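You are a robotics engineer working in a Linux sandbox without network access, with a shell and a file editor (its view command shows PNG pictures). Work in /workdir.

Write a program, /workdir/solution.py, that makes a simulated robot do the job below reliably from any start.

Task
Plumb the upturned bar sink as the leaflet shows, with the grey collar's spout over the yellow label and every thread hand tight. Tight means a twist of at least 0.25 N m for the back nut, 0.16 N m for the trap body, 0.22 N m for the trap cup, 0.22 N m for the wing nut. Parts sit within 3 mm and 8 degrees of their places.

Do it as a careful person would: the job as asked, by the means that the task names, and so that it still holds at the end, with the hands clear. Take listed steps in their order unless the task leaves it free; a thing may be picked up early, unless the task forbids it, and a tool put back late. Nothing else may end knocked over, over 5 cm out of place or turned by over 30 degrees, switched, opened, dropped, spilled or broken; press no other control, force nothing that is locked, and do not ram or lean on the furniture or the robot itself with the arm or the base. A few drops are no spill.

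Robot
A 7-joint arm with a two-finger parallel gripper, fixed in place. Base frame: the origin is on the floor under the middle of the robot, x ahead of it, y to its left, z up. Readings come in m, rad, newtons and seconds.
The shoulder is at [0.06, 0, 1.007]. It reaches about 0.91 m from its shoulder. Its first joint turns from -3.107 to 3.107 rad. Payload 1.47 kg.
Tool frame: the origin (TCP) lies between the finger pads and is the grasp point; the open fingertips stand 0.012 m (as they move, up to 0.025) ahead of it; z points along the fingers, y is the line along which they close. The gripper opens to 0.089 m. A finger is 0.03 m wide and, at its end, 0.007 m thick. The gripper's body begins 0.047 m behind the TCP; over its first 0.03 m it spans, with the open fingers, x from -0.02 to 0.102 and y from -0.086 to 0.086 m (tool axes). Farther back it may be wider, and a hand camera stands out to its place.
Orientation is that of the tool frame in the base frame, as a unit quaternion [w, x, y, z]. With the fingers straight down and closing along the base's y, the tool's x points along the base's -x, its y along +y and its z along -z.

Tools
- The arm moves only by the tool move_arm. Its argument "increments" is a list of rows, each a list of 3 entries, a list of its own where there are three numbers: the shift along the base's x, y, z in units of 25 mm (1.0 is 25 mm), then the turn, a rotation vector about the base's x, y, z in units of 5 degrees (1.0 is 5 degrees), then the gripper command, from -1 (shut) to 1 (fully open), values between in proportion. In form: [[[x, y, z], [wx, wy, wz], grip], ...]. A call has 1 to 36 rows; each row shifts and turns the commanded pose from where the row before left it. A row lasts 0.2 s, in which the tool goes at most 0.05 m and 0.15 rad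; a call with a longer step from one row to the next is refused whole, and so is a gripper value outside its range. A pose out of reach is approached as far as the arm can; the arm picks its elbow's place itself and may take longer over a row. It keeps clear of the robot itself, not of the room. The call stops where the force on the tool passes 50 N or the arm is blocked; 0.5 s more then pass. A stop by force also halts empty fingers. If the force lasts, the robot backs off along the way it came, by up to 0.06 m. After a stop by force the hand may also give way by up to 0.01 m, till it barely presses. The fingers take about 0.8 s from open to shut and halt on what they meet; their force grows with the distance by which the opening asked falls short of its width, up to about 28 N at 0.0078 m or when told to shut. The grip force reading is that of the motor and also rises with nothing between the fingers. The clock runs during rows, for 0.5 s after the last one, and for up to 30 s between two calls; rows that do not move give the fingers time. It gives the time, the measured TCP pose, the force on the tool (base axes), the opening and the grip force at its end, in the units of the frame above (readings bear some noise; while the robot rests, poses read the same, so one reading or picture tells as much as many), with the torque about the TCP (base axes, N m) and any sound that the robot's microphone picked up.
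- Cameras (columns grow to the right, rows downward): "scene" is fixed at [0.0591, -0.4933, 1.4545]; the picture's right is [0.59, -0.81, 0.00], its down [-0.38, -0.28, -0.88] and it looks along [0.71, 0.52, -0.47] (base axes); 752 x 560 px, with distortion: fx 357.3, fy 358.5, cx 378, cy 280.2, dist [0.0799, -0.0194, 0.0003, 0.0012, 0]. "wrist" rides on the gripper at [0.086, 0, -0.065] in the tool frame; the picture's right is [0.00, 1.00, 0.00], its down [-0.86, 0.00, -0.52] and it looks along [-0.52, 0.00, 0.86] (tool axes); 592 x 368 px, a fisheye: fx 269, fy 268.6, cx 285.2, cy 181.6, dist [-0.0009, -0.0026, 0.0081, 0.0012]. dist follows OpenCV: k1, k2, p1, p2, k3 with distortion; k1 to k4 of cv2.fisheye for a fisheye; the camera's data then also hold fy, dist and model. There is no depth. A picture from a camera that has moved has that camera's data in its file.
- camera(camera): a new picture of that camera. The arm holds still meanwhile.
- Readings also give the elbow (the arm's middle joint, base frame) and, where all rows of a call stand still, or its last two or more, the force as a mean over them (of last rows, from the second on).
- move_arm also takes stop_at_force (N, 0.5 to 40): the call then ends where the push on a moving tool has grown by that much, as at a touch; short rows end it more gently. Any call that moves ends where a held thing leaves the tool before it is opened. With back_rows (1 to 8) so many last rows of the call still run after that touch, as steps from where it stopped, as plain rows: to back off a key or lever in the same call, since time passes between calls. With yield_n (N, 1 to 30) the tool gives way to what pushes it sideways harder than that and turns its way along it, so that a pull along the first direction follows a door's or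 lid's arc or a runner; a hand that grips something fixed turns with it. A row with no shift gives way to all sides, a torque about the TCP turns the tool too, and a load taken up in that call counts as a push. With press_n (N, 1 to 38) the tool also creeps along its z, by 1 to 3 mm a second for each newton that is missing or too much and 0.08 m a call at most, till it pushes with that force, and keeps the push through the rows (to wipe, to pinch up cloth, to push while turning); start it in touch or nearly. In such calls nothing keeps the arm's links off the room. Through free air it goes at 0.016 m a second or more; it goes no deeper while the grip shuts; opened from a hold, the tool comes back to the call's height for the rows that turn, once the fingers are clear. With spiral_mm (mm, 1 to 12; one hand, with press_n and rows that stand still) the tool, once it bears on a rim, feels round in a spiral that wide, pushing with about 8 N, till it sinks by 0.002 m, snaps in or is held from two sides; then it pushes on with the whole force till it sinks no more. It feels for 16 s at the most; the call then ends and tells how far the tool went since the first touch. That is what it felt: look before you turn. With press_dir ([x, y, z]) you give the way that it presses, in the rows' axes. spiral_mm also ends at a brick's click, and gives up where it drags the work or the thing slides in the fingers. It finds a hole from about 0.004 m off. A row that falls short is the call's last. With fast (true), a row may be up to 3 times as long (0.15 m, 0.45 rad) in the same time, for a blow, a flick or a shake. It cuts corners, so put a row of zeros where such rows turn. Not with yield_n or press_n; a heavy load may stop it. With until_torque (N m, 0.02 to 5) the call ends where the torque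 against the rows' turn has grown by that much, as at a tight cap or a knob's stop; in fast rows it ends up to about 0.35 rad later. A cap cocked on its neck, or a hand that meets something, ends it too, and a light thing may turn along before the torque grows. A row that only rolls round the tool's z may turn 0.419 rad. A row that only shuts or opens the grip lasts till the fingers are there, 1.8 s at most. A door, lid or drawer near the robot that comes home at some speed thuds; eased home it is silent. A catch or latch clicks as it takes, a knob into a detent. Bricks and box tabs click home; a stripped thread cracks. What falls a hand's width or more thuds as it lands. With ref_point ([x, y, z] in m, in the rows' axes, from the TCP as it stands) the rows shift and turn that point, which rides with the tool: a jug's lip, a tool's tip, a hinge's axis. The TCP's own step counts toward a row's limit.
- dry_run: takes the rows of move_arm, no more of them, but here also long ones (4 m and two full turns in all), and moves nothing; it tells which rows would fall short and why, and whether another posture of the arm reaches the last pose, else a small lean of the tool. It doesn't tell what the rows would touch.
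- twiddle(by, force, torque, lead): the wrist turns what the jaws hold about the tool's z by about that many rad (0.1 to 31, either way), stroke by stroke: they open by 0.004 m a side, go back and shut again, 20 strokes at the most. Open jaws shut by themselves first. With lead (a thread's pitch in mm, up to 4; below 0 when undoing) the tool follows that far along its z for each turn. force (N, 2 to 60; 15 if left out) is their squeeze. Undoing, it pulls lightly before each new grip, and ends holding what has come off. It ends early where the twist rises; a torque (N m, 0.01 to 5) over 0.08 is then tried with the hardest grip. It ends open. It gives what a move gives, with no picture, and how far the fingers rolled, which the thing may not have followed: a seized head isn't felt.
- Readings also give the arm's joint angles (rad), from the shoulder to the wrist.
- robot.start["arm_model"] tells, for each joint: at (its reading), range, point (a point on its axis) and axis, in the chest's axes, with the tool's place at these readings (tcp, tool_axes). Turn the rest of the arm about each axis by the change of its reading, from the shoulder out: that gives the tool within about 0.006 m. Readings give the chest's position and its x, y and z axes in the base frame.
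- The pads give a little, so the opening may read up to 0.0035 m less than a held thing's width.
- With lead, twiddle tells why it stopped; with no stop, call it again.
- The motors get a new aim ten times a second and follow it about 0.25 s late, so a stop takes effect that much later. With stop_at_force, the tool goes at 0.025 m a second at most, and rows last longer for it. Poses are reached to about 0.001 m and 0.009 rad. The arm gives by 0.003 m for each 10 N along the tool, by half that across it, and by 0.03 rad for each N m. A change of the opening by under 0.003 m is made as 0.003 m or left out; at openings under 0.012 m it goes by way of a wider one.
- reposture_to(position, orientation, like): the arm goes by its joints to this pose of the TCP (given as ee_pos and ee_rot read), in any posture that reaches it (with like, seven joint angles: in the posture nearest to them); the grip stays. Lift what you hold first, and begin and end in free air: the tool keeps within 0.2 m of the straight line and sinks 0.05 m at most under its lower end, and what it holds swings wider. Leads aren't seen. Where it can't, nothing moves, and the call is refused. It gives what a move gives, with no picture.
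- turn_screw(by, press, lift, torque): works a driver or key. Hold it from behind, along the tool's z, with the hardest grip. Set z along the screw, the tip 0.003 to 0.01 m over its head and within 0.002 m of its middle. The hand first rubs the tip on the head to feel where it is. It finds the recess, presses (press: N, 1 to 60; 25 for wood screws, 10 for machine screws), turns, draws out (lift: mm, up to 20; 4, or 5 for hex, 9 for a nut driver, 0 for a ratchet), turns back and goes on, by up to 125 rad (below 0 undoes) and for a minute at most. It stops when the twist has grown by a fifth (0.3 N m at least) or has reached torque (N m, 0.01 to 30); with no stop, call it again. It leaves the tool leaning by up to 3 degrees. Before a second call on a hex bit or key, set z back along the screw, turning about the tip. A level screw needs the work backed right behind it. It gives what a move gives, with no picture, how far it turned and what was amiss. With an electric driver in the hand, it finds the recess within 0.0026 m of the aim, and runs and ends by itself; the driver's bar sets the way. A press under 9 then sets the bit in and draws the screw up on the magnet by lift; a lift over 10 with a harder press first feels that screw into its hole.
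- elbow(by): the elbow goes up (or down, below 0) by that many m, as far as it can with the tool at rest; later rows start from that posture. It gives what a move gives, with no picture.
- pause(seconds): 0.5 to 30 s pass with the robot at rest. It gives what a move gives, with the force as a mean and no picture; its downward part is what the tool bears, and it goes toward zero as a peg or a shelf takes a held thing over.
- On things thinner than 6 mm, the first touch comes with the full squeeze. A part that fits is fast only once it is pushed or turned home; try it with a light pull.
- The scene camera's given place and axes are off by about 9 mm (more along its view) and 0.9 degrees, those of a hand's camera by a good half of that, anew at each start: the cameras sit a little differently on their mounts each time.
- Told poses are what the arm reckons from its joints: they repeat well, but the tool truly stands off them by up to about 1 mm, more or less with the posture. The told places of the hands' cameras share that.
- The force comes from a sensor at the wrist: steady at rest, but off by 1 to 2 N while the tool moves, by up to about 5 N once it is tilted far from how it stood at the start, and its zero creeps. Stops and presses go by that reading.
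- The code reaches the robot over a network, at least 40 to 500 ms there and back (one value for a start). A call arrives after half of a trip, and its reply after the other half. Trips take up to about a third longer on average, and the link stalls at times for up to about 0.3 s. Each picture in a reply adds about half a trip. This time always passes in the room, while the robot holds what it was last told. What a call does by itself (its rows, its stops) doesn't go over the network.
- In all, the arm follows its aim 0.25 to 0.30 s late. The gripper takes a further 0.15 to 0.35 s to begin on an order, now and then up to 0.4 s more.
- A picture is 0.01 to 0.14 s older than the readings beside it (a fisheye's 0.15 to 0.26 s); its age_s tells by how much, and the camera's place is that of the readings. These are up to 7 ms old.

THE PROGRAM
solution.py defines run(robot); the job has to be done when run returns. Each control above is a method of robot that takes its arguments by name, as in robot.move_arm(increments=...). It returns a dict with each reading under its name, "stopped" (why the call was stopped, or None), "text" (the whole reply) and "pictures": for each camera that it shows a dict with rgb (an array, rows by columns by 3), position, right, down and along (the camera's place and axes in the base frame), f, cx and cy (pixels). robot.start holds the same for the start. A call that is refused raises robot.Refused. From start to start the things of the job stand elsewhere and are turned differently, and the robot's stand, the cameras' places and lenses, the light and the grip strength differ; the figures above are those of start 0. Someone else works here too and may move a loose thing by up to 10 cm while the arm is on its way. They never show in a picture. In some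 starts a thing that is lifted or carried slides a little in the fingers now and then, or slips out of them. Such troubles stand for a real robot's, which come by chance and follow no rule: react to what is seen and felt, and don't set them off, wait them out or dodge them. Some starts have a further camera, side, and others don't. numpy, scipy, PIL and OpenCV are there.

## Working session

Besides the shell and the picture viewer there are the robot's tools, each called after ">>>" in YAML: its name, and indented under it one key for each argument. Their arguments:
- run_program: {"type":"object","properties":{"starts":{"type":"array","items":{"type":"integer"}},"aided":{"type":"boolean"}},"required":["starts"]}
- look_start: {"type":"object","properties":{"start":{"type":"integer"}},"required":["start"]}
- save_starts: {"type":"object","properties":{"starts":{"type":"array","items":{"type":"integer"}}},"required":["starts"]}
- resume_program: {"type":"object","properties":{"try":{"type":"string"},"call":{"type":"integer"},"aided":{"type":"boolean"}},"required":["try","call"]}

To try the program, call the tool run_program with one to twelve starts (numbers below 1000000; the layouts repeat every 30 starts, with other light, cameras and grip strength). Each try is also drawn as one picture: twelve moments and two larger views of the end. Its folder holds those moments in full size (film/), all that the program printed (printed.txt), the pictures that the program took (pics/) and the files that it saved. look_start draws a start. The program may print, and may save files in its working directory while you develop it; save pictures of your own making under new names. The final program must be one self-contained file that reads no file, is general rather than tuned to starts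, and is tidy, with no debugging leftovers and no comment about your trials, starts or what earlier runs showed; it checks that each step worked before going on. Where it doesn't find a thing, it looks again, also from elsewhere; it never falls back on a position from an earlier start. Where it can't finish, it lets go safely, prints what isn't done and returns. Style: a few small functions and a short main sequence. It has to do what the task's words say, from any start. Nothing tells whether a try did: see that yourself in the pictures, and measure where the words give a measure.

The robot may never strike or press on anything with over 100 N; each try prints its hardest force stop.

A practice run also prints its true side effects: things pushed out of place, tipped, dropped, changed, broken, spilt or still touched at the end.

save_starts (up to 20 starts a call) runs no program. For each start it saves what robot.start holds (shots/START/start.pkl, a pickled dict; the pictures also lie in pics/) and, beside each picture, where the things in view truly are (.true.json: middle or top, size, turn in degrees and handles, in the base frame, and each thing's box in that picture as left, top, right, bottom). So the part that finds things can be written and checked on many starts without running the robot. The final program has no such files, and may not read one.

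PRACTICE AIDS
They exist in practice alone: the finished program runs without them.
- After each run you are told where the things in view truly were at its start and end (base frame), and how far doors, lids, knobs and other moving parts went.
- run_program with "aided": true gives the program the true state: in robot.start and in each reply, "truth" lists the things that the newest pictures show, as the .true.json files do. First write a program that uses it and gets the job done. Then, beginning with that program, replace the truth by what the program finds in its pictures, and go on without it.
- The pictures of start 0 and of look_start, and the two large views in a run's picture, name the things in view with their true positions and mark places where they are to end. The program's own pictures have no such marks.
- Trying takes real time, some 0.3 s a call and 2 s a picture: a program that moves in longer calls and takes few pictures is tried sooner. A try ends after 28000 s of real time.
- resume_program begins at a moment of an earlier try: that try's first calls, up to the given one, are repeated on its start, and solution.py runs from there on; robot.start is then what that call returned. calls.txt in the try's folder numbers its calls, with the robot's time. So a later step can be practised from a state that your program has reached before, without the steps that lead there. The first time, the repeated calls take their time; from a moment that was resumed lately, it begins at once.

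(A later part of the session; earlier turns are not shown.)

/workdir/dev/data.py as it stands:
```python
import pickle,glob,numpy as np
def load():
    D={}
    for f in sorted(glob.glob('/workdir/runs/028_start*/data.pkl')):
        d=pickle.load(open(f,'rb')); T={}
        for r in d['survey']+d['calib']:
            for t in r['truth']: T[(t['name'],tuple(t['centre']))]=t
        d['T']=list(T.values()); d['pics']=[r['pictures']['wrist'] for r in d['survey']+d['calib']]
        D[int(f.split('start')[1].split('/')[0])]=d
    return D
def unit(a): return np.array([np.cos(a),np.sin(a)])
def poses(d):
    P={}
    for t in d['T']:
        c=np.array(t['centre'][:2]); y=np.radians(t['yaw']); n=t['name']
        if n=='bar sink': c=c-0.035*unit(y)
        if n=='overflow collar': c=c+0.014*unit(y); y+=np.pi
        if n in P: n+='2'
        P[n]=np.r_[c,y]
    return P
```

```bash
cd /workdir; cat src/4_* src/5_*
```

```text
# ---------------------------------------------------------------- what lies where

SURVEY_HEIGHT = 1.04
SURVEY = [(0.45, 0, -0.45), (0.45, 0, 0.25), (0.45, 0, 0.9),            # radius, tilt, bearing
          (0.62, 0.54, 0.95), (0.62, 0.54, 0.48), (0.62, 0.54, 0), (0.62, 0.54, -0.5)]
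CALIBRATION = [(0, -0.05, 0, 1.0), (-2, 0, 0.06, 1.0), (-2, 0, 0, 0.95),  # turn, ahead, aside, height
               (0, 0, 0, 0.95), (2, 0, 0, 0.95), (2, 0, -0.06, 1.0)]
AREA = (0.6, 0.1), 0.69
RAMP = 1.5          # rise over run of a carried part's way


class Bench:
    """The things on the table, as the wrist camera last showed them."""

    def __init__(self, arm):
        self.arm, self.mount = arm, np.zeros(6)
        self.poses, self.loose = {}, list(FORMS)
        self.in_vain, self.missed = [], []      # places without the part of this step; places and yaws of failed grips
        self.stack = [(BOWL.boxes, TABLE + BOWL.height), (disc(0.021), ON_TAIL["rim"])]
        self.top, self.turned = ON_TAIL["rim"], 0.0
        self.views = self.white_point = self.bare = self.held = None

    def cruise(self, hang=0.025):
        """A height of the TCP at which something that hangs from it passes over everything."""
        return self.top + hang + 0.05

    def post(self, step, z):
        return carry(self.poses[SINK], (step.post, 0, z - TABLE))

    def form(self, part):
        """The form in which a part lies there, or None."""
        return next((form for form in FORMS[part] if form in self.poses), None)

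    def look(self):
        return View(self.arm.robot.camera(camera="wrist")["pictures"]["wrist"], self.mount)

    def look_round(self, offset=0.0):
        self.views = []
        for radius, tilt, bearing in SURVEY:
            pos = carry(frame(self.arm.pivots[0, :2], bearing + offset), (radius, 0, max(SURVEY_HEIGHT, self.cruise())))
            self.arm.travel(hand(pos, bearing + offset, tilt), pos[2])
            self.views.append(self.look())
        self.white_point, points = table_tone(self.views), grid(*AREA, 0.01, TABLE)
        bare = cv2.erode(likeness(self.views, self.white_point, "table", points), np.ones((11, 11), np.uint8)) > 0.5
        self.bare = points[bare]

    def calibrate(self):
        """Learn how the camera sits on its mount from pictures of the sink."""
        sink, views = self.poses[SINK], []
        for turn, ahead, aside, z in CALIBRATION:
            yaw = self.arm.bearing(sink[:3, 3]) + turn
            self.arm.travel(hand(carry(frame(sink[:2, 3], yaw), (ahead, -aside, z)), yaw), z)
            views.append(self.look())
        marks = np.vstack([TAIL_EDGE, LABEL_EDGE])
        seen = np.concatenate([trace(view, marks, sink, 0.03)[0][:2, 3] for view in views])
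        terms = np.vstack([np.c_[np.eye(2), -view.pose[:2, :2]] for view in views])
        sink[:2, 3], self.mount[:2] = np.split(np.linalg.lstsq(terms, seen, rcond=None)[0], 2)
        sink, share = refine(views, marks, sink, PLAN + YAW + MOUNT, (0.006, 0.004, 0.002))
        if share < 0.65:
            self.mount[:] = 0
            raise Trouble("the sink's edges do not fit the pictures")
        self.poses[SINK] = refine(views, SINK.outline, sink, PLAN + YAW + MOUNT, (0.004, 0.002, 0.0012))[0]
        note("calibrated", SINK, self.poses[SINK], share=share)

    def search(self, shape, weight, ground=TABLE, area=AREA, cell=0.003, also=None):
        """The best place for a shape in the last look round: its score and pose."""
        points, yaws = grid(*area, cell, ground + shape.origin), shape.yaws(0.05 if cell > 0.004 else 0.1)
        return best_match(sum(matches(self.views, self.white_point, s, points, yaws) for s in (shape, also) if s) * weight(points), points, yaws)

    def gap(self, shape, points):
        return outside(shape.boxes, carry(inv(self.poses[shape]), points))

    def find_sink(self):
        score, pose = self.search(SINK, lambda p: 1, cell=0.006, also=LABEL)
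        if score < 0.3:
            raise Trouble("the sink is not in sight")
        self.poses[SINK] = refine(self.views, SINK.outline, pose, PLAN + YAW, (0.008, 0.004, 0.002))[0]

    def find_furniture(self):
        """The leaflet, turned so that it leans away along its y, and the seal rest."""
        leaflet = self.search(LEAFLET, lambda p: (self.gap(SINK, p) > 0.01) & (p[..., 0] > 0.6), cell=0.006)[1]
        self.poses[LEAFLET] = leaflet @ frame((), np.pi * (leaflet[0, 1] < 0))
        earlier, self.poses[REST] = self.poses.get(REST), self.search(REST, lambda p: 1)[1]
        if earlier is not None:
            self.turn_rest(heading(earlier))

    def turn_rest(self, rails):
        rest = self.poses[REST]
        self.poses[REST] = rest @ frame((), np.round((rails - heading(rest)) / (np.pi / 2)) * np.pi / 2)

    def grounds(self, form, lost):
        """Where a form may lie, each as a height, an area and a weight for the places in it."""
        def off(boxes, points):
            return outside(boxes, carry(inv(self.poses[SINK]), points))

        yield TABLE, AREA, lambda p: (self.gap(REST, p) > 0) & (self.gap(SINK, p) > 0.008 * (not lost))
        if lost or form.height < 0.006:
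            yield RAILS, (self.poses[REST][:2, 3], 0.18), lambda p: self.gap(REST, p) < 0
        if lost:
            area, stud = (self.poses[SINK][:2, 3], 0.3), [(STUD, 0, 0, 0, 0.028)]
            yield FLANGE, area, lambda p: 0.7 * (self.gap(SINK, p) < 0) * (off(BOWL.boxes, p) > 0.01) * (off(stud, p) > 0)
            marks = disc(0.04) + LABEL.boxes * (form.colour == "brass")
            yield TABLE + BOWL.height, area, lambda p: 0.7 * (off(BOWL.boxes, p) < -0.015) * (off(marks, p) > 0.005)

    def inland(self, points):
        """How far places lie from the edge of the table."""
        sides = ConvexHull(self.bare[:, :2]).equations
        return 0.05 - (points[..., :2] @ sides[:, :2].T + sides[:, 2]).max(-1)

    def free(self, points):
        """Whether places lie over the table, within reach, before the leaflet and away from the parts found so far."""
        behind = carry(inv(self.poses[LEAFLET]), points)
        hidden = (abs(behind[..., 0]) < 0.22) & (behind[..., 1] > 0)
        taken = np.any([self.gap(shape, points) < 0.008 for shape in self.poses if shape not in (SINK, REST)], axis=0)
        return (self.inland(points) > -0.008) & ~hidden & ~taken & (norm(points[..., :2] - self.arm.pivots[0, :2], axis=-1) < 0.9)

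    def find(self, forms, trust, lost=False):
        """Note the likeliest form and place of a part, if there is one."""
        options = [(*self.search(form, lambda p: self.free(p) * trust(p) * weight(p), ground, area), form)
                   for form in forms for ground, area, weight in self.grounds(form, lost)]
        score, pose, form = max(options, key=lambda option: option[0])
        note("survey", form, pose, score=score, form=forms.index(form))
        if score > 0.15 * trust(pose[:3, 3]):
            self.poses[form] = pose

    def find_parts(self, lost):
        """Find the loose parts but a lost one. Those that had a place come first and are rather looked for there."""
        known = {part: (form, self.poses.pop(form)[:3, 3]) for part in self.loose if (form := self.form(part))}
        for part in sorted(self.loose, key=lambda part: part not in known):
            form, place = known.get(part, (FORMS[part][0], 0))
            if part is not lost:
                self.find([form], lambda p: 1 + 0.7 * (norm((p - place)[..., :2], axis=-1) < 0.012))

    def find_lost(self, part):
        """Look for a part in every form and also on top of things, but less where it has been looked for in vain."""
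        self.poses.pop(self.form(part), None)
        self.find(FORMS[part], lambda p: 0.6 ** sum(norm((p - place)[..., :2], axis=-1) < 0.03 for place in self.in_vain), True)
        return self.form(part)

    def survey(self, offset, lost):
        self.look_round(offset)
        self.find_sink()
        if not self.mount.any():
            self.calibrate()
        first = REST not in self.poses
        self.find_furniture()
        self.find_parts(lost)
        if first and all(part in self.poses for part in GASKETS):
            between = self.poses[GASKETS[0]] - self.poses[GASKETS[1]]
            self.turn_rest(np.arctan2(between[1, 3], between[0, 3]))

    def locate(self, part):
        """Look closely at a part under the hand: in which form and where does it lie?"""
        view, thought = self.look(), self.form(part)
        pose = self.poses.pop(thought)
        options = [(*recognise(view, self.white_point, form, pose[:2, 3], pose[2, 3] - thought.origin), form) for form in FORMS[part]]
        score, share, pose, form = max(options, key=lambda o: o[0] * o[1] * (1.2 if o[3] is thought else 1))
        note("locate", form, pose, score=score, share=share, slant=np.degrees(slant_of(pose)), form=FORMS[part].index(form), all=[o[:2] for o in options])
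        if share < 0.35 or score * share < 0.06:
            raise Trouble("it is not where it was seen")
        self.poses[form] = pose

    def track_sink(self, view, mouth):
        """Follow the sink's small shifts by the mouth that the next part goes on."""
        sink = trace(view, mouth, self.poses[SINK], 0.008)[0]
        sink = refine([view], np.vstack([mouth, LABEL_EDGE]), sink, PLAN + YAW, (0.003, 0.002))[0]
        sink, share = refine([view], mouth, sink, PLAN + YAW, (0.001, 0.001))
        note("track", SINK, sink, share=share)
        if share < 0.25:
            raise Trouble("the sink is not where it was seen")
        self.poses[SINK] = sink

    def obstacles(self, but):
        """Upright prisms, each as a pose, a plan and the height of its top."""
        prisms = [(self.poses[SINK], boxes, top) for boxes, top in self.stack if SINK not in but]
        prisms += [(self.poses[REST], REST_RAILS, RAILS)] * (REST not in but)
        prisms += [(self.poses[LEAFLET], [(0, 0.016 * k, 0.21, 0.012, 0)], TABLE + 0.023 * (k + 1)) for k in range(12)
                   if LEAFLET not in but]
        return prisms + [(pose, shape.boxes, pose[2, 3] + shape.height) for shape, pose in self.poses.items() if shape not in but]

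    def clearance(self, balls, but=(), ground=TABLE):
        """The least gap between some balls and the things that stand higher than a ground; the table counts for all
        but the fingers."""
        over_table = (balls[:, 2] - balls[:, 3] - TABLE)[balls[:, 3] > 0.02]
        gaps = [prism_gap(balls, pose, boxes, top) for pose, boxes, top in self.obstacles(but) if top > ground + 0.002]
        return min(over_table.min(initial=1), *gaps)

    def headroom(self, balls):
        """How far some balls have to rise to pass over the things near them, with a ramp before each."""
        tops = [TABLE]
        for pose, boxes, top in self.obstacles([LEAFLET]):
            side = outside(boxes, carry(inv(pose), balls[:, :3])) - balls[:, 3]
            tops.append(top - RAMP * np.maximum(side - 0.035, 0))
        return max(np.max(top - balls[:, 2] + balls[:, 3]) for top in tops) + 0.022

    def open_places(self):
        """Bare places on the table that the upright hand reaches; first those that are near, roomy and off the edge."""
        radius = norm(self.bare[:, :2] - self.arm.pivots[0, :2], axis=-1)
        points = self.bare[(radius > 0.36) & (radius < 0.68) & (np.round(100 * self.bare[:, :2]) % 3 == 0).all(1)]
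        room = np.min([outside(boxes, carry(inv(pose), points)) for pose, boxes, _ in self.obstacles(())], axis=0)
        worth = np.minimum(room, 0.1) + 0.4 * np.minimum(self.inland(points), 0.2) - 0.2 * norm(points - self.arm.pose[:3, 3], axis=1)
        return [points[i] for i in np.argsort(-worth) if room[i] > 0.055]


def prism_gap(balls, pose, boxes, top):
    side, above = outside(boxes, carry(inv(pose), balls[:, :3])), balls[:, 2] - top
    return np.min(np.where((side > 0) & (above > 0), np.hypot(side, above), np.maximum(side, above)) - balls[:, 3])



# ---------------------------------------------------------------- picking up and setting down

TILTS = (0, 0.09, 0.17, 0.27, 0.38, 0.5, 0.62, 0.73, 0.84)


@dataclass
class Hold:
    """A way to hold a part."""
    part: Part
    inside: np.ndarray          # the part's pose in the tool frame
    width: float                # of what is between the fingers
    opening: float              # with which they come and go
    final: bool                 # whether the part can go to its place like this
    cost: float

    @property
    def hang(self):
        """How far the fingers or the part reach from the TCP."""
        return max(0.025, norm(self.inside[:3, 3]))

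    def corners(self, tool):
        """The corners of the part at a tool pose, as balls of no size."""
        points = [(x + ahead * (half_x + rounding), y + aside * (half_y + rounding), z) for x, y, half_x, half_y, rounding in self.part.boxes
                  for ahead, aside, z in product((-1, 1), (-1, 1), (-self.part.origin, self.part.height))]
        return np.c_[carry(tool @ self.inside, points), np.zeros(len(points))]

    def tool(self, pos, yaw):
        """The tool pose that holds the part level at pos while the hand faces yaw."""
        tool = inv(self.inside)
        facing = tool[:2, 0] + tool[:2, 2]
        return frame(pos, yaw - np.arctan2(facing[1], facing[0])) @ tool


def alike(part, pose, yaw):
    """Of the poses in which a part looks the same, the one that is turned nearest to a yaw."""
    turn = yaw - heading(pose)
    return pose @ frame((), part.period * round(turn / part.period) if part.period else turn)


def pinch(point, ground, yaw, tilt, roll, width):
    """The tool pose that puts the fingertips at a point, or as near to it as the ground lets them."""
    edge = min(0.015, 0.0025 / max(np.sin(tilt), 0.01))
    lowest = ground + 0.001 + edge * abs(np.sin(tilt))
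    return hand((*point[:2], max(point[2], lowest)), yaw, tilt, roll) @ frame((0.015 - edge, 0, -tip(width)))


def directions(bench, part, turn, sunk, on_rails):
    """Yaws of the hand that suit a part, each with how far it is off the best one."""
    pose, rails = bench.poses[part], heading(bench.poses[REST])
    if part.along:
        axis, skews = heading(pose) + turn, (0,) if part.becomes else (0, -0.4, 0.4, -0.8, 0.8)
    elif sunk:
        axis, skews = rails, (0, -0.12, 0.12)
    else:
        yaws = bench.arm.bearing(pose[:3, 3]) + np.arange(-2.8, 2.9, 0.2)
        return [(yaw, 0) for yaw in yaws if not on_rails or abs(np.sin(yaw - rails)) > 0.55]
    return [(axis + flip + skew, abs(skew)) for flip, skew in product((0, np.pi), skews)]


def holds(bench, part, grip, spare):
    """The ways to take a part where it lies, each with its tool pose. If it lies askew, the hand leans with it and
    keeps away from its low side."""
    (grip_x, turn, width), lying = grip, bench.poses[part]
    level = frame(lying[:3, 3], heading(lying))
    ground, slant = level[2, 3] - part.origin, lying @ inv(level)
    on_rails = abs(ground - RAILS) < 0.001 and slant_of(lying) < 0.001
    sunk = on_rails and part is WASHER and not spare
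    rolls = (0, -0.13, 0.13, -0.26, 0.26, -0.45, 0.45) if part.becomes and part.along else (0,)
    for (yaw, skew), tilt, roll, side in product(directions(bench, part, turn, sunk, on_rails), {part.tilt, *TILTS}, rolls, part.sides):
        pose = alike(part, level, yaw)
        across = frame((), yaw)[:3, 1]
        held = width / 2 - np.sqrt(part.bore ** 2 - 0.015 ** 2) if side else width
        opening = 0.05 if skew > 0.2 else held + (0.01 if side else 0.012 if part is WING_NUT else 0.015)
        point = carry(pose, (grip_x, 0, part.tips)) + side * (width - held) / 2 * across
        lowest = ground - 0.008 * sunk + (held / 2 + 0.015) * abs(np.sin(roll))
        if lowest > point[2] + 0.007:
            continue
        tool = pinch(point, lowest, yaw, tilt, roll, held)
        final = (tilt <= 0.17 if part is WASHER else tilt == part.tilt) and skew < 0.2 and bool(side) == part.soft
        final = final and (not part.becomes or not spare and np.cos(yaw - heading(pose)) > 0)
        uphill = slant[2, :3] @ across
        cost = 2 * (not final) + abs(tilt) * (1 + 4 * part.soft) + skew + abs(roll) + 0.25 * abs(side)
        cost += 0.05 * abs(wrap(yaw - bench.arm.bearing(point))) + 8 * (-side * uphill if side else abs(uphill))
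        cost += 0.2 * abs(np.sin(yaw - heading(pose))) * (part is COLLAR)
        cost += 0.5 * sum(norm(point - place) < 0.04 and np.cos(yaw - tried) > 0.8 for place, tried in bench.missed)
        yield Hold(part, inv(tool) @ pose, held, opening, final, cost), slant @ tool


def over_part(hold, tool):
    """The pose from which a part is looked at before it is taken."""
    return raised(tool, hold.part.height - hold.part.tips + 0.045)


def spares_spout(hold):
    """Whether the fingers keep off the spout of a part that has one."""
    tips = np.vstack([hand_balls(width, inv(hold.inside)) for width in (hold.opening, hold.width)])
    has_spout = hold.part.name in (COLLAR.name, BODY.name) and len(hold.part.boxes) > 1
    return not has_spout or prism_gap(tips[tips[:, 3] < 0.005], np.eye(4), hold.part.boxes[-1:], 1) > 0.003


def choose_hold(bench, step, part):
    """The best hold that the arm reaches with room for the hand, and its tool pose."""
    arm, pose = bench.arm, bench.poses[part]
    ground = pose[2, 3] - part.origin
    but = (part, REST) if part.soft or slant_of(pose) > 0.001 else (part,)
    usual = (part.grip_x, 0, part.width)
    for spare, grip in enumerate([usual, *(part.spare_grips or [usual])]):
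        rooms = [(bench.clearance(hand_balls(hold.opening, tool), but, ground), hold, tool)
                 for hold, tool in holds(bench, part, grip, spare) if spares_spout(hold)]
        for room, hold, tool in sorted(rooms, key=lambda option: option[1].cost - 50 * min(option[0], 0.012)):
            if (room > 0.002 and arm.reaches(tool) and arm.reaches(over_part(hold, tool))
                    and bench.clearance(arm.balls(tool, hold.opening), but, ground) > 0.002
                    and (part is not step.part or not hold.final or approach(bench, step, hold) is not None)):
                return hold, tool
    raise Trouble("the hand finds no room to take it")


def hover(bench, step):
    """Choose a hold and look at the part from just above it; choose anew if it lies otherwise than was thought."""
    for _ in range(4):
        hold, tool = choose_hold(bench, step, bench.form(step.part))
        bench.arm.travel(over_part(hold, tool), bench.cruise(), hold.opening)
        bench.locate(step.part)
        if hold.part in bench.poses:
            thought = tool @ hold.inside
            pose = bench.poses[hold.part] = alike(hold.part, bench.poses[hold.part], heading(thought))
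            if norm(between(thought, pose) * (0, 0, 60, 2, 2, 1)) < 0.3:
                return hold, pose @ inv(hold.inside)
    raise Trouble("it cannot be made out")


def pick_up(bench, step):
    arm, (hold, tool) = bench.arm, hover(bench, step)
    part, pose = hold.part, bench.poses.pop(hold.part)
    bench.missed.append((pose[:3, 3], heading(tool)))
    above = raised(tool, part.height - part.tips + 0.012)
    arm.move(above)
    arm.settle(above, hold.inside[:3, 3])
    thin = part.height < 0.006 and carry(inv(hold.inside), (0, 0, tip(hold.width)))[2] > 0
    if arm.feel(raised(tool, -0.003 * thin), 3) and arm.pose[2, 3] > tool[2, 3] + 0.002:
        raise Trouble("the fingers met something on the way down")
    if thin:
        arm.go(raised(arm.pose, 0.001))
    if not arm.clamp(hold.width):
        raise Trouble("the fingers did not close on it")
    across = hold.inside[1, 3]
    hold.inside = inv(arm.pose) @ pose
    hold.inside[1, 3] = across
    bench.held = hold
    bench.missed.pop()


def check_hold(bench, view):
    """See where the level part sits in the fingers, as it may have slid."""
    hold, arm = bench.held, bench.arm
    if not arm.holds:
        raise Trouble("it slipped out of the fingers")
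    note("hold", hold.part, arm.pose @ hold.inside)
    level = trace(view, hold.part.outline, arm.pose @ hold.inside, 0.005)
    sunk = refine([view], hold.part.outline, level[0], SPACE, (0.002, 0.0013, 0.001))
    pose, share = sunk if abs(sunk[0] - level[0])[2, 3] > 0.002 and sunk[1] > level[1] else level
    note("plan", hold.part, pose, share=share, shift=1000 * (inv(arm.pose) @ pose - hold.inside)[:3, 3])
    if share < 0.25:
        raise Trouble("it sits askew in the fingers")
    hold.inside = inv(arm.pose) @ pose


def let_go(bench):
    bench.arm.grip(bench.held.opening)
    bench.held = None


def low_way(bench, goal):
    """Poses along the straight way to over a goal that carry the held part no higher than the things near it ask,
    or None if the arm cannot go that way."""
    arm, hold, way = bench.arm, bench.held, []
    shift, turns = (goal - arm.aim)[:3, 3] * (1, 1, 0), arm.posture(goal) - arm.joints
    for share in np.linspace(0, 1, int(max(norm(shift) / 0.018, (norm(turns[4:]) + abs(turns[0])) / 0.1)) + 2):
        joints = arm.joints + share * turns
        pose = arm.chain(joints)[0]
        pose[:3, 3] = arm.aim[:3, 3] + share * shift
        balls = np.vstack([arm.balls(pose, hold.width, joints), hold.corners(pose)])
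        rise = max(bench.headroom(balls), (goal - pose)[2, 3] - RAMP * (1 - share) * norm(shift))
        way.append(raised(pose, rise))
        if not arm.reaches(way[-1]) or bench.clearance(balls + (0, 0, rise, 0)) < 0.002:
            return None
    return way


def bring(bench, *goals):
    """Take the hand to the last of some poses: low if it carries a part, else high and by way of them all."""
    arm, hold = bench.arm, bench.held
    way = hold and low_way(bench, goals[-1])
    note("way", SINK, goals[-1], low=[round(p[2, 3], 3) for p in (way or [])[::4]], j=arm.joints)
    if way:
        arm.go(way[0], step=0.025)
        arm.follow(way[1:])
        note("way", SINK, goals[-1], j=arm.joints - arm.posture(goals[-1]))
        arm.move(goals[-1], stop_at_force=8)
    else:
        for goal in goals:
            arm.travel(goal, bench.cruise(hold.hang if hold else 0.025))


def parking(bench, hold):
    """An open place with room for hand and wrist: the tool pose that sets the part there, and the upright one over it."""
    arm, best = bench.arm, (0.008, None)
    for place, turn in product(bench.open_places()[:100], (-1.05, 1.05, -1.57, 1.57)):
        yaw = arm.bearing(place) + turn
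        goal = hold.tool(place + (0, 0, hold.part.origin), yaw)
        room = bench.clearance(np.vstack([arm.balls(goal, hold.opening), hold.corners(goal)])) if arm.reaches(goal) else 0
        best = max(best, (room, (goal, hand((*place[:2], bench.cruise(hold.hang)), yaw))), key=lambda option: option[0])
        if room > 0.02:
            break
    if best[1] is None:
        raise Trouble("there is no open place for it")
    return best[1]


def set_aside(bench):
    """Stand the held part on an open place, where the upright hand can take it."""
    arm, hold = bench.arm, bench.held
    if hold.part.becomes and hold.final:
        hold.part, hold.inside, hold.final = hold.part.becomes, hold.inside @ hold.part.laid, False
    goal, upright = parking(bench, hold)
    bring(bench, upright, raised(goal, 0.045))
    arm.feel(raised(goal, -0.006), 3)
    if not arm.holds:
        raise Trouble("it slipped out of the fingers")
    pose = arm.pose @ hold.inside
    let_go(bench)
    bench.poses[hold.part] = frame((*pose[:2, 3], TABLE + hold.part.origin), heading(pose))
    arm.move(raised(arm.aim, 0.03), step=0.01)
    arm.travel(upright, upright[2, 3])


def seek(bench, step):
    """Look closely at the likeliest places of a lost part. Tells whether it is at one of them."""
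    for _ in range(4):
        if not bench.find_lost(step.part):
            break
        place = bench.poses[bench.form(step.part)][:3, 3]
        try:
            return bool(hover(bench, step))
        except Trouble:
            bench.in_vain.append(place)
    bench.poses.pop(bench.form(step.part), None)
    return False


def fetch(bench, step):
    """Take a step's part in a hold that fits its place, by way of open places if need be."""
    for _ in range(6):
        pick_up(bench, step)
        if bench.held.final and bench.held.part is step.part:
            return
        set_aside(bench)
    raise Trouble("no hold fits its place")
```

```bash
cd /workdir; cat src/6_*; cat dev/shim.py; cat dev/drops.py; cat dev/build.py
```

```text
# ---------------------------------------------------------------- fitting

ATTEMPTS = 8
FIRST_STROKE = 1.2      # turned under a light push, so that a thread catches
FORK = 0.013            # opening of the fingers astride the wing nut's wings
FORK_PLAY = 0.3
HOOK_SLANT = 0.18       # of a rubber ring that is hooked over its post
PUSHES = [(0, 22), (1.57, 25), (0.8, 30), (-0.8, 38)]      # turn of the hand, force


def facings(bench, step):
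    """Yaws in which the hand may work at a step's place, the best first."""
    sink = bench.poses[SINK]
    if step.part is WING_NUT:
        return heading(sink) + FIRST_STROKE / 2 + np.array([0, np.pi])
    if step.post:
        return heading(sink) + np.array([0, -0.1, 0.1, -0.2, 0.2, -0.3, 0.3, -0.45, 0.45])
    return bench.arm.bearing(sink[:3, 3]) + np.array([0, 0.6, -0.6, 1.2, -1.2, 1.8])


def roomiest(bench, step, tools, width, stroke=0.0):
    """Of some poses, the first that the arm reaches with room for the hand and for a stroke of the wrist, or None."""
    arm, but = bench.arm, () if step.post else (SINK,)
    tools = [tool for tool in tools if arm.reaches(tool) and arm.posture(tool)[6] + stroke < WRIST_LIMIT + 0.05]
    rooms = [min(bench.clearance(arm.balls(tool, width) + (0, 0, 0.005, 0), but), 0.006) for tool in tools]
    return tools[np.argmax(rooms)] if tools and max(rooms) > -0.002 else None


def approach(bench, step, hold):
    """The tool pose at which the held part comes to rest on its place, or None."""
    foot = bench.post(step, step.rests)
    if step.yaw is None:
        tools = [hold.tool(foot, yaw) for yaw in facings(bench, step)]
    else:
        tools = [frame(foot, heading(bench.poses[SINK]) + step.yaw) @ inv(hold.inside)]
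    return roomiest(bench, step, tools, hold.opening, FIRST_STROKE * bool(step.turn))


def sight_post(bench, step, tool, mouth):
    """Come to over a tool pose at a step's place and follow the sink by a mouth there. Gives the picture."""
    if step.post:
        bring(bench, raised(tool, bench.cruise(0) - tool[2, 3]))
        bench.track_sink(bench.look(), mouth)
        bench.arm.move(tool, stop_at_force=8)
    else:
        bring(bench, tool @ frame((-0.05, 0, 0)))
    view = bench.look()
    bench.track_sink(view, mouth)
    return view


def line_up(bench, step):
    """Carry the held part to just over its place. Gives the pose at which it will rest."""
    arm, hold = bench.arm, bench.held
    goal = approach(bench, step, hold)
    if goal is None:
        raise Trouble("the hand finds no room at its place")
    check_hold(bench, sight_post(bench, step, raised(goal, step.rim - step.rests + 0.045), step.mouth))
    if step.yaw is None:
        goal = hold.tool(bench.post(step, step.rests), heading(goal))
    else:
        goal = frame(bench.post(step, step.rests), heading(bench.poses[SINK]) + step.yaw) @ inv(hold.inside)
    if step.part.soft:
        goal = hooked(goal, hold)
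    arm.move(raised(goal, step.rim - step.rests + 0.025), step=0.015)
    above = raised(goal, step.rim - step.rests + 0.007 + 0.005 * step.part.soft)
    arm.move(above, step=0.01, stop_at_force=5)
    arm.settle(above, hold.inside[:3, 3])
    return goal


def lower(bench, step, goal):
    """Let a rigid part down over its post, feeling for the way if it catches."""
    arm, hold = bench.arm, bench.held

    def high():
        return (arm.pose @ hold.inside)[2, 3] > step.rests + 0.002

    arm.feel(goal, step=0.002)
    if high():
        arm.send((0, 0, 0), (0, 0, 0), 8, press_n=4)
    if high() and (arm.pose @ hold.inside)[2, 3] > step.rim - 0.004:
        arm.send((0, 0, 0), (0, 0, 0), 3, press_n=8, spiral_mm=3)
    if high():
        arm.feel(raised(arm.pose, goal[2, 3] - arm.pose[2, 3] - 0.003), 10, step=0.002)
    if high():
        raise Trouble("it does not go down over its place")
    felt = (arm.pose @ hold.inside)[:2, 3] - bench.post(step, 0)[:2]
    bench.poses[SINK] = frame(felt) @ bench.poses[SINK]


def hooked(tool, hold):
    """The tool pose that slants a ring about its middle, its free side low and a little beyond the post."""
    side = np.sign(hold.inside[1, 3])
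    middle = frame(hold.inside[:3, 3])
    return tool @ middle @ frame((0, 0.002 * side, 0), 0, 0, HOOK_SLANT * side) @ inv(middle)


def hook_on(bench, step, goal):
    """Lower a slanted rubber ring till the finger in it is on the rim, and draw its free side against the post."""
    arm, hold = bench.arm, bench.held
    back = unit((goal[:3, 3] - carry(goal, hold.inside[:3, 3] * (0, 1, 0))) * (1, 1, 0))
    arm.feel(raised(goal, -0.005), 3, step=0.002)
    note("hook", step.part, arm.pose @ hold.inside)
    if (arm.pose @ hold.inside)[2, 3] > step.rim + 0.002:
        raise Trouble("it does not go over its post")
    arm.go(frame(0.003 * back) @ raised(goal, (arm.pose - goal)[2, 3]), step=0.001)
    arm.feel(raised(arm.aim, -0.003), 3, step=0.002)
    note("hook", step.part, arm.pose @ hold.inside)


def put_on(bench, step):
    """Bring a step's part onto its post, start its thread if it has one, and let go."""
    arm = bench.arm
    fetch(bench, step)
    goal = line_up(bench, step)
    (hook_on if step.part.soft else lower)(bench, step, goal)
    if step.turn:
        foot = carry(arm.pose, bench.held.inside[:3, 3]) - arm.pose[:3, 3]
        arm.roll(FIRST_STROKE, 0.12, press_n=4, until_torque=0.15, ref_point=foot.tolist())
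    bench.turned = FIRST_STROKE
    let_go(bench)


def foot_height(bench, step):
    """How far down its thread a part has come."""
    return step.rests + (step.seat - step.rests) * min(bench.turned / step.turn, 1) if step.turn else step.seat


def look_again(bench, step):
    """Follow the sink with the part on its post. Gives the picture."""
    arm, part, foot = bench.arm, step.part, foot_height(bench, step)
    top = max(step.rim + 0.005, foot + part.height)
    tool = roomiest(bench, step, [hand(bench.post(step, top + 0.065), yaw) for yaw in facings(bench, step)], arm.width)
    if tool is None:
        raise Trouble("the hand finds no room at its place")
    mouth = step.mouth if part.crown is None else placed(part.crown, frame((0, 0, foot - TABLE)))
    return sight_post(bench, step, tool, mouth)


def aim_spout(bench, step):
    """Look where the collar's spout points, and turn the collar till it is over the label."""
    arm, part, yaw = bench.arm, step.part, heading(bench.poses[SINK]) + step.yaw
    grip = hand(bench.post(step, step.seat + part.tips + tip(part.width)), yaw)
    for _ in range(4):
        arm.travel(raised(grip, 0.08), bench.cruise(), part.width + 0.015)
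        pose, share = trace(bench.look(), part.outline, frame(bench.post(step, step.seat), yaw), 0.003, np.arange(-0.5, 0.5, 0.03))
        off = wrap(heading(pose) - yaw)
        note("spout", part, pose, share=share, off=np.degrees(off))
        if arm.feel(grip @ frame((), -off)) or not arm.clamp(part.width) or share < 0.25:
            raise Trouble("it is not on its seat")
        arm.roll(off, 0.05)
        arm.grip(part.width + 0.015)
        if abs(off) < 0.05:
            return
    raise Trouble("its spout does not come over the label")


def push_home(bench, step):
    """Push a part down with the fingertips until it is felt on its seat, harder and from other sides if it sticks."""
    arm, part, facing = bench.arm, step.part, heading(bench.arm.aim)
    top = step.seat + part.height
    for turn, force in PUSHES:
        sides = [hand(bench.post(step, top + tip(step.push)), facing + turn * part.soft - flip) for flip in (0, np.pi)]
        goal = roomiest(bench, step, sorted(sides, key=lambda side: abs(wrap(heading(side) - facing))), step.push)
        if goal is None:
            continue
        clear = raised(goal, max(step.rim - top, 0) + 0.015)
        arm.roll(arm.posture(goal)[6] - arm.joints[6])
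        arm.move(clear, step.push, still=2)
        arm.settle(clear, (0, 0, 0))
        arm.feel(raised(goal, -0.0004 * force - 0.002), force)
        over = arm.pose[2, 3] - tip(arm.opening) - top
        note("push", part, arm.pose, over=1000 * over)
        if arm.go(clear, step.push + 0.012, step=0.015):
            arm.move(clear, step=0.015)
        if abs(over) < 0.0022:
            return
        if over < 0:
            raise Trouble("it is not on its post")
    raise Trouble("it does not go down to its seat")


def stroke(arm, step, free_run, zero):
    """Turn on to the wrist's limit: briskly for a free run, then slowly, and in small steps once the twist rises.
    Tells whether the thread is tight."""
    lead, small_steps = (step.rests - step.seat) / step.turn, 0
    if free_run > 0.2:
        arm.roll(min(free_run, WRIST_LIMIT - arm.joints[6]), 0.25, lead, until_torque=0.15)
    for _ in range(60):
        if arm.twist - zero >= step.twist:
            return True
        room = WRIST_LIMIT - arm.joints[6]
        if room < 0.05:
            break
        small_steps = 6 if arm.stopped or arm.twist - zero > 0.09 else small_steps - 1
        if small_steps > 0:
            arm.roll(0.03, still=2)
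        else:
            arm.roll(min(room, 2.3), 0.065, lead, until_torque=0.08)
    return False


def grip_again(bench, step, foot):
    """Turn the open hand back and grip a round part anew. Gives the twist that the open hand reads."""
    arm, part = bench.arm, step.part
    arm.grip(part.width + 0.013)
    arm.roll(-WRIST_LIMIT - arm.joints[6])
    goal = hand(bench.post(step, foot + part.tips + tip(part.width)), heading(arm.aim))
    arm.move(raised(goal, max((arm.aim - goal)[2, 3], 0)))
    arm.move(goal, stop_at_force=6)
    arm.settle(goal, (0, 0, 0))
    zero = arm.twist
    if not arm.clamp(part.width):
        raise Trouble("it is not on its place")
    return zero


def fork_again(bench, step, foot, wings):
    """Lift the fingers off the wing nut, turn back and set them astride its wings, which lie about along the yaw wings."""
    arm, low = bench.arm, bench.post(step, foot + 0.0125 + tip(FORK))
    arm.move(raised(arm.aim, max(low[2] + 0.013 - arm.aim[2, 3], 0)))
    start = (arm.joints[6] + wrap(heading(arm.pose) - wings) + WRIST_LIMIT) % np.pi - WRIST_LIMIT
    arm.roll(start - arm.joints[6])
    for yaw in heading(arm.aim) - np.array([0, 0.3, 0.6, -0.3, -0.6]):
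        arm.move(raised(hand(low, yaw), 0.013), FORK, still=2, stop_at_force=8)
        zero = arm.twist
        if not arm.feel(hand(low, yaw)) or arm.pose[2, 3] < low[2] + 0.002:
            return zero
    raise Trouble("the fingers do not go astride its wings")


def tighten(bench, step, view):
    """Screw a part down stroke by stroke until the wrist feels the twist asked."""
    arm, part, play = bench.arm, step.part, FORK_PLAY * (step.part is WING_NUT)
    if play:
        seen, share = trace(view, part.outline, frame(bench.post(step, foot_height(bench, step))), 0.003, part.yaws(0.1))
        note("wings", part, seen, share=share)
        wings = heading(seen)
    limit, tight = max(bench.turned, step.turn) + 10, False
    while not tight and bench.turned < limit:
        foot = foot_height(bench, step)
        zero = fork_again(bench, step, foot, wings) if play else grip_again(bench, step, foot)
        start = arm.joints[6]
        tight = stroke(arm, step, step.turn - bench.turned - 2, zero)
        bench.turned += arm.joints[6] - start - play
        wings = heading(arm.pose) + play
        note("stroke", step.part, arm.pose, turned=bench.turned, twist=arm.twist - zero)
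    if play:
        arm.roll(-play)
    else:
        arm.grip(part.width + 0.013)
    if not tight or bench.turned < 0.75 * step.turn:
        raise Trouble("its thread does not run to a tight seat")


def finish(bench, step):
    """Bring a part that is on its post to its seat."""
    bench.top = max(bench.top, step.rests + step.part.height)
    view = look_again(bench, step)
    if step.part is COLLAR:
        aim_spout(bench, step)
    if step.push:
        push_home(bench, step)
    if step.turn:
        tighten(bench, step, view)


def free_hand(bench):
    arm = bench.arm
    arm.aim = arm.pose
    if bench.held and arm.holds:
        set_aside(bench)
    elif arm.holds:
        arm.grip(arm.opening + 0.012)
    bench.held = None


def fit(bench, step):
    """Do a step. After any trouble, look at the whole table again. A part that was let go on its post is twice taken
    to be there, and so is one that lies nowhere else."""
    bench.turned, bench.in_vain, bench.missed, on_post = 0.0, [], [], 0
    for attempt in range(ATTEMPTS):
        try:
            if attempt or not bench.form(step.part):
                free_hand(bench)
                bench.survey((0, 0.12, -0.12)[attempt % 3], step.part if attempt else None)
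            if not on_post and (bench.form(step.part) or seek(bench, step)):
                put_on(bench, step)
                on_post = 2
            finish(bench, step)
        except (Trouble, bench.arm.robot.Refused) as trouble:
            print(f"{step.part.name}: {trouble}")
            on_post = max(on_post - 1, 0)
        else:
            bench.loose.remove(step.part)
            bench.stack.append(([(step.post, 0, 0, 0, step.part.radius)], step.seat + step.part.height))
            note("fitted", step.part, None)
            return True
    return False


def withdraw(bench):
    """Put down whatever is still held, and lift the hand clear."""
    arm = bench.arm
    try:
        free_hand(bench)
    except (Trouble, arm.robot.Refused):
        arm.feel(raised(arm.pose, TABLE - arm.pose[2, 3]), 3, step=0.02)
        arm.grip(arm.opening + 0.012)
    for pose in arm.way_up(arm.pose, bench.cruise(0.06)):
        arm.go(pose)


def run(robot):
    bench, to_do = Bench(Arm(robot)), list(STEPS)
    while to_do and fit(bench, to_do[0]):
        to_do.pop(0)
    withdraw(bench)
    print(f"Not done: {', '.join(step.part.name for step in to_do)}" if to_do else "All parts are fitted.")
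import time as _time, traceback as _tb
_T={'meta':[], 'last':{}, 'n':0, 'things':[]}
_log=open('log.txt','w')
def _w(*a):
    print(*a,file=_log); _log.flush()
def _truth(shape,pose):
    c=[t for t in _T['things'] if t['name'] in shape.name or shape.name in t['name']]
    if not c: return None
    t=min(c,key=lambda t:norm(np.array(t['centre'])-pose[:3,3]) if pose is not None else -t['centre'][2])
    return t
def _origin(t):
    c=np.array(t['centre'],float); y=np.radians(t['yaw']); u=np.array([np.cos(y),np.sin(y),0]); v=np.array([-u[1],u[0],0])
    if t['name']=='bar sink': return c-0.035*u-(0,0,0.078),y
    if t['name']=='overflow collar': return c+0.014*u-(0,0,0.009),y+np.pi
    if t['name']=='trap body': return (c-0.016*u-0.008*v,y+np.pi/2) if t['tilt']>45 else (c-0.016*v-(0,0,0.037),y+np.pi)
    return c-(0,0,t['size'][2]/2),y
def _form(k): return next((f.index(k) for f in FORMS.values() if k in f),0)
def note(tag,shape,pose,**k):
    s=f"## {tag} {shape.name} "+' '.join(f'{a}={np.round(b,2).tolist()}' for a,b in k.items())
    if tag=='fitted':
        _R.camera(camera='wrist') if _T['aided'] else None
        s+=' '+' | '.join(f"{t['name']} {t['centre']} {t['yaw']} {t['tilt']}" for t in _T['things'] if t['name'] in shape.name or t['name']=='bar sink')
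        s+=f" t={_T.get('time')} n={_T['n']}"
    elif tag not in('stroke','push'):
        t=_truth(shape,pose); s+=f" at {np.round(pose[:3,3],4)} yaw {np.degrees(heading(pose)):.1f}"
        if t:
            o,y=_origin(t); s+=f" ERR {np.round(1000*(pose[:3,3]-o),1)} {np.degrees(wrap(heading(pose)-y)):.1f} tilt {t['tilt']}"
    _w(s)
class _Spy:
    def __init__(s,r): s.r=r; s.start=r.start; s.Refused=r.Refused
    def __getattr__(s,name):
        def call(**k):
            who='>'.join(f.name for f in _tb.extract_stack()[:-1] if f.name in globals() and f.name not in('run','_run','fit','put_on','fetch','finish','_pick') or f.name in('travel','settle','survey','feel','grip','roll'))
            try: r=getattr(s.r,name)(**k)
            except s.Refused as e: _w('REFUSED',who,name,e); raise
            _T['n']+=1; _T['last']=r
            if name=='camera':
                _T['things']=r.get('truth',[]); _w(_T['n'],who,'camera')
                b=_T.get('bench'); h=b and b.held
                _T['meta'].append(dict(n=_T['n'],who=who,truth=_T['things'],mount=b and b.mount.copy(),pose=b and b.arm.pose.copy(),opening=b and b.arm.opening,white=b and b.white_point,
                    held=h and (h.part.name,_form(h.part),h.inside.copy()),poses=b and {(k.name,_form(k)):v.copy() for k,v in b.poses.items()}))
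                import pickle; pickle.dump(_T['meta'],open('meta.pkl','wb'))
                return r
            _T['time']=r['time']
            w,x,y,z=r['ee_rot']; R=Rotation.from_quat([x,y,z,w]).as_matrix()
            extra=[l for l in r['text'].split('\n') if l.split(':')[0] not in ('time','ee_pos','ee_rot','wrist_force','torque','opening','grip_force','joint angles','elbow','chest position','chest axes','mean force','stopped','joints allow a turn about the tool\'s z of') and l!=r['stopped']]
            _w(_T['n'],f"{r['time']}",who,name[:3],*[a for a in k if a in('press_n','spiral_mm')],r['ee_pos'],f"y{np.arctan2(R[1,0],R[0,0]):.2f} t{np.degrees(np.arccos(np.clip(-R[2,2],-1,1))):.0f} j{r['joint angles'][6]:.2f} F{r['wrist_force']} T{r['torque'][2]} o{r['opening']} g{r['grip_force']}",('STOP '+r['stopped'][:110]) if r['stopped'] else '',*extra)
            return r
        return call
_run=run
_init=Bench.__init__
def _i(s,arm): _init(s,arm); _T['bench']=s
Bench.__init__=_i
_pick=pick_up
def pick_up(bench,step):
    _pick(bench,step)
    if _T['aided']: _R.camera(camera='wrist'); note('took',bench.held.part,bench.arm.pose@bench.held.inside)
def print(*a,**k):
    import builtins
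    builtins.print(*a,**k)
    if 'file' not in k: _w('@@',*a)
def run(robot):
    global _R
    _R=_Spy(robot); _T['aided']='truth' in robot.start
    _run(_R)

_pick2=pick_up; _dropped=set(); _rng=np.random.default_rng()
_ODDS={'blue washer':.6,'clamp disc':.2,'wing nut':.7,'lower black gasket':.5,'upper black gasket':.3,'overflow collar':.2,'back nut':.2,'trap body':.5,'red seal':.5,'dip tube':.7,'trap cup':.7}
def pick_up(bench,step):
    _pick2(bench,step); name=step.part.name
    if name not in _dropped:
        _dropped.add(name)
        if _rng.random()<_ODDS[name]:
            arm=bench.arm; h=_rng.uniform(0.03,0.1); d=_rng.uniform(-0.015,0.015,2)
            arm.go(raised(arm.aim,0.02)); arm.go(frame(d)@raised(arm.aim,h-0.02)); w=arm.width; arm.grip(bench.held.opening+0.004); arm.go(raised(arm.aim,0.03)); arm.grip(w)
            raise Trouble(f'INJECTED DROP {h:.2f}')
import glob,sys
s=''.join(open(f).read() for f in sorted(glob.glob('/workdir/src/[0-9]_*.py')))
open('/workdir/dev/sol.py','w').write(s)
if len(sys.argv)>1:
    for f in sys.argv[2:]: s+='\n\n'+open(f).read()
    open('/workdir/solution.py','w').write(s)
```

```bash
cd /workdir; tail -n 12 src/1_*; sed -n 1,90p src/2_*; cat dev/t19.py; cat dev/t6.py; cat dev/ed.py
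```

```text
    Step(DISC, **ON_STUD, rests=0.748, seat=0.748, push=0.022),
    Step(WING_NUT, **ON_STUD, rests=0.7645, seat=0.757, turn=40.0, twist=0.32),
    Step(GASKETS[0], **ON_TAIL, rests=0.896, seat=0.840, push=0.048),
    Step(COLLAR, **ON_TAIL, rests=0.845, seat=0.845, yaw=np.pi),
    Step(GASKETS[1], **ON_TAIL, rests=0.896, seat=0.863, push=0.048),
    Step(NUT, **ON_TAIL, rests=0.875, seat=0.868, turn=18.5, twist=0.36),
    Step(BODY, **ON_TAIL, rests=0.889, seat=0.882, yaw=3.22, turn=18.5, twist=0.26),
    Step(SEAL, **ON_NECK, rests=0.956, seat=0.940, push=0.051),
    Step(TUBE, **ON_NECK, rests=0.9065, seat=0.9065, push=0.02),
    Step(CUP, 0, placed(TUBE_EDGE, frame((0, 0, 0.1665))), 0.9815, rests=0.9535, seat=0.944, turn=18.5, twist=0.32),
]


# ---------------------------------------------------------------- sight

PLAN, SPACE, SLANT, YAW, MOUNT = [0, 1], [0, 1, 2], [3, 4], [5], [6, 7, 8, 9, 10, 11]      # what a fit may change


class View:
    """A wrist picture that can be read at any point of the room."""

    def __init__(self, picture, mount):
        self.picture, self.mount = picture, mount
        self.told = frame(picture["position"])
        self.told[:3, :3] = Rotation.from_matrix(np.transpose([picture[k] for k in ("right", "down", "along")])).as_matrix()
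        self.rgb = cv2.GaussianBlur(np.asarray(picture["rgb"], np.float32), (0, 0), 0.6)
        red, green, blue = np.log(self.rgb + 4).transpose(2, 0, 1)
        self.tones = np.dstack([(red + green + blue) / 3, red - blue, green - (red + blue) / 2])
        self.tones[self.fingers()] = np.nan

    @property
    def pose(self):
        return self.told @ nudge(self.mount)

    def fingers(self):
        """The broad dark patches that reach from the picture's lower edge up to the fingertips."""
        grey = self.rgb.mean(2)
        dark = cv2.morphologyEx(np.uint8(grey < 0.45 * np.median(grey)), cv2.MORPH_OPEN, np.ones((9, 9), np.uint8))
        dark[:int(self.picture["cy"]) + 20] = 0
        patches = cv2.connectedComponents(dark)[1]
        return cv2.dilate(np.uint8(np.isin(patches, patches[-12:]) & (patches > 0)), np.ones((5, 5), np.uint8)) > 0

    def sample(self, image, points):
        seen, lens = carry(inv(self.pose), points), self.picture
        radius = np.hypot(seen[..., 0], seen[..., 1]) + 1e-9
        angle = np.arctan2(radius, seen[..., 2])
        scale = angle * np.polyval([*lens["dist"][::-1], 1.0], angle ** 2) / radius
        columns = np.float32(lens["f"] * scale * seen[..., 0] + lens["cx"])
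        rows = np.float32(lens["fy"] * scale * seen[..., 1] + lens["cy"])
        return cv2.remap(image, columns, rows, cv2.INTER_LINEAR, borderValue=(np.nan,) * 3)

    def facing(self, outline):
        return (np.sum(outline[:, 6:9] * unit(self.pose[:3, 3] - outline[:, :3]), axis=1) > 0.1) | (outline[:, 9] > 0)

    def rays(self, outline):
        """The ray from the lens to each point of an outline, and the direction across the edge there."""
        rays = outline[:, :3] - self.pose[:3, 3]
        across = unit(np.cross(outline[:, 3:6], rays))
        return rays + across * outline[:, 9:], across

    def contrast(self, outline, shifts, pixels=0.8):
        """How much the colour changes within some pixels across each point of an outline, for each of some shifts."""
        rays, across = self.rays(outline)
        points = self.pose[:3, 3] + rays[:, None] + shifts
        step = pixels * (across * norm(rays, axis=1, keepdims=True) / self.picture["f"])[:, None]
        return np.nan_to_num(norm(self.sample(self.rgb, points + step) - self.sample(self.rgb, points - step), axis=-1))

    def edges(self, outline, reach):
        """The sharpest edge near each point: the plane through it and the lens, and whether there is one."""
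        rays, across = self.rays(outline)
        shifts = across[:, None] * np.linspace(-reach, reach, 41)[:, None]
        contrast = self.contrast(outline, shifts)
        best = contrast.argmax(1)
        planes = unit(np.cross(outline[:, 3:6], rays + shifts[np.arange(len(best)), best])) @ self.pose[:3, :3]
        return planes, (best > 0) & (best < 40) & (contrast.max(1) > 8) & self.facing(outline)


def refine(views, outline, pose, free, reaches):
    """Pull an outline onto the edges in some views. Free are entries of the pose's change (0 to 5) and of the
    camera's mount (6 to 11). Gives the pose and the share of the outline that lies on an edge."""
    mount = views[0].mount
    for reach in reaches:
        found = [view.edges(placed(outline, pose), reach) for view in views]

        def misses(values):
            change = np.zeros(12)
            change[free] = values
            points = carry(pose @ nudge(change[:6]), outline[:, :3])
            pixels = []
            for view, (planes, ok) in zip(views, found):
                seen = carry(inv(view.pose @ nudge(change[6:])), points)
                pixels.append((view.picture["f"] * (np.sum(planes * seen, 1) + outline[:, 9]) / norm(seen, axis=1))[ok])
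            return np.concatenate([*pixels, 30 * values])

        best = least_squares(misses, np.zeros(len(free)), loss="cauchy", f_scale=max(0.4, 200 * reach), x_scale=0.001)
        change = np.zeros(12)
        change[free] = best.x
        pose = pose @ nudge(change[:6])
        mount += change[6:]
    in_sight = sum(np.sum(view.facing(placed(outline, pose))) for view in views)
    return pose, np.sum(abs(best.fun[:-len(free)]) < 0.8) / max(in_sight, 1)

# low carries on all layouts, from truth
from t6 import *
for s in map(int,sys.argv[1:]):
    b=setup(s); t=time.time(); o=[]; arm=b.arm
    for st in STEPS:
        for _ in range(3):
            p=b.form(st.part)
            if p is None: break
            try: h,tool=choose_hold(b,st,p)
            except Trouble: o.append('FAIL'); break
            del b.poses[p]; b.held=h; arm.aim=arm.pose=tool; arm.joints=arm.posture(tool); done=h.final and p is st.part
            if done:
                g=raised(approach(b,st,h),st.rim-st.rests+0.045); g=raised(g,b.cruise(0)-g[2,3]) if st.post else g@frame((-0.05,0,0))
            else:
                if h.part.becomes and h.final: h.part,h.inside,h.final=h.part.becomes,h.inside@h.part.laid,False
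                g0=parking(b,h)[0]; g=raised(g0,0.045); q=g0@h.inside; 
            w=low_way(b,g)
            if w:
                z=np.array([x[2,3] for x in w])-tool[2,3]; pts=np.array([tool[:3,3]]+[x[:3,3] for x in w]); L=np.cumsum(norm(np.diff(pts,axis=0),axis=1))
                rows=np.array([between(*a) for a in zip(w,w[1:])]); bad='!' if norm(rows[:,:3],axis=1).max()>0.05 or norm(rows[:,3:],axis=1).max()>0.15 else ''
                o.append(f"{p.name.split()[-1][:3]}{'' if done else '*'}:{100*z[0]:.0f},{100*np.interp(0.15,L,z):.0f},{100*z.max():.0f}/{100*L[-1]:.0f}{bad}")
            else: o.append(f"{p.name.split()[-1][:3]}{'' if done else '*'}:HIGH")
            if done: break
            b.poses[h.part]=frame((*q[:2,3],TABLE+h.part.origin),heading(q))
        b.stack.append(([(st.post,0,0,0,st.part.radius)],st.seat+st.part.height)); b.top=max(b.top,st.rests+st.part.height)
    print(s,*o,round(time.time()-t),flush=True)
# offline planner check on all layouts, from truth
import sys,pickle,time
from lay import things
from sol import *
import sol
sol.note=lambda *a,**k:None
from data import load,poses as dposes
LEAF={s%30:dposes(d)['waste leaflet'] for s,d in load().items()}
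def u2(a): return np.array([np.cos(a),np.sin(a)])
class R:
    def __init__(s,st): s.start=st
def setup(s):
    st=pickle.load(open(f'/workdir/shots/{s}/start.pkl','rb')); b=Bench(Arm(R(st))); g=0
    for t in things(s):
        c=np.array(t['centre'][:2]); y=np.radians(t['yaw']); n=t['name']
        if n=='bar sink': b.poses[SINK]=frame((*(c-0.035*u2(y)),TABLE),y)
        elif n=='overflow collar': b.poses[COLLAR]=frame((*(c+0.014*u2(y)),TABLE),y+np.pi)
        elif n=='trap body': b.poses[LYING_BODY]=frame((*(c-0.016*u2(y)-0.008*u2(y+np.pi/2)),TABLE+0.028),y+np.pi/2)
        elif n=='black gasket': b.poses[GASKETS[g]]=frame((*c,RAILS)); g+=1; rails=y
        elif n!='seal rest':
            p=next(p for p in FORMS if p.name==n); b.poses[p]=frame((*c,RAILS if p in(WASHER,SEAL) else TABLE),y*bool(p.period))
    b.poses[REST]=frame((*np.mean([b.poses[p][:2,3] for p in (SEAL,GASKETS[0],GASKETS[1])]+[b.poses[SEAL][:2,3]+0.076*u2(rails)],0),TABLE),rails)
    if s in LEAF: q=LEAF[s]; b.poses[LEAFLET]=frame((*(q[:2]-0.085*u2(q[2]+np.pi/2)),TABLE),q[2])
    else: b.poses[LEAFLET]=frame((0.95,0.2,TABLE),-np.pi/2)
    T=pickle.load(open('/workdir/dev/tables.pkl','rb'))
    if s in T: b.bare,b.poses[LEAFLET]=T[s]
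    else: b.bare=T[3][0]
    return b
if __name__=='__main__':
  print({k:np.round(v,2).tolist() for k,v in LEAF.items()})
  for s in map(int,sys.argv[1:]):
    b=setup(s); t=time.time(); o=[]
    for st in STEPS:
        p=b.form(st.part)
        if p is None: o.append('-'); continue
        try:
            h,tool=choose_hold(b,st,p)
            room=b.clearance(b.arm.balls(tool,h.opening),(p,REST))
            o.append(f"{p.name.split()[-1][:4]}{'' if h.final else '*'}{'W' if h.width<0.014 else ''}/{np.degrees(np.arccos(min(1,-tool[2,2]))):.0f}/{room*1000:.0f}")
            if h.final and p is st.part:
                a=approach(b,st,h); o[-1]+=f">{b.clearance(b.arm.balls(raised(a,0.005),h.opening),() if st.post else (SINK,))*1000:.0f}"
        except Trouble as e: o.append(p.name+' FAIL')
        del b.poses[p]; b.stack.append(([(st.post,0,0,0,st.part.radius)],st.seat+st.part.height))
    print(s,*o,round(time.time()-t),flush=True)
import glob
def _f(f): return glob.glob(f'/workdir/src/{f}*')[0] if not f.startswith(('src/','dev/')) else '/workdir/'+f
def sub(f,a,b):
    f=_f(f); s=open(f).read(); assert s.count(a)==1,(f,a,s.count(a)); open(f,'w').write(s.replace(a,b))
def between(f,a,b,new):
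    f=_f(f); s=open(f).read(); i=s.index(a); j=s.index(b,i+1) if b else len(s); open(f,'w').write(s[:i]+new+s[j:])
```

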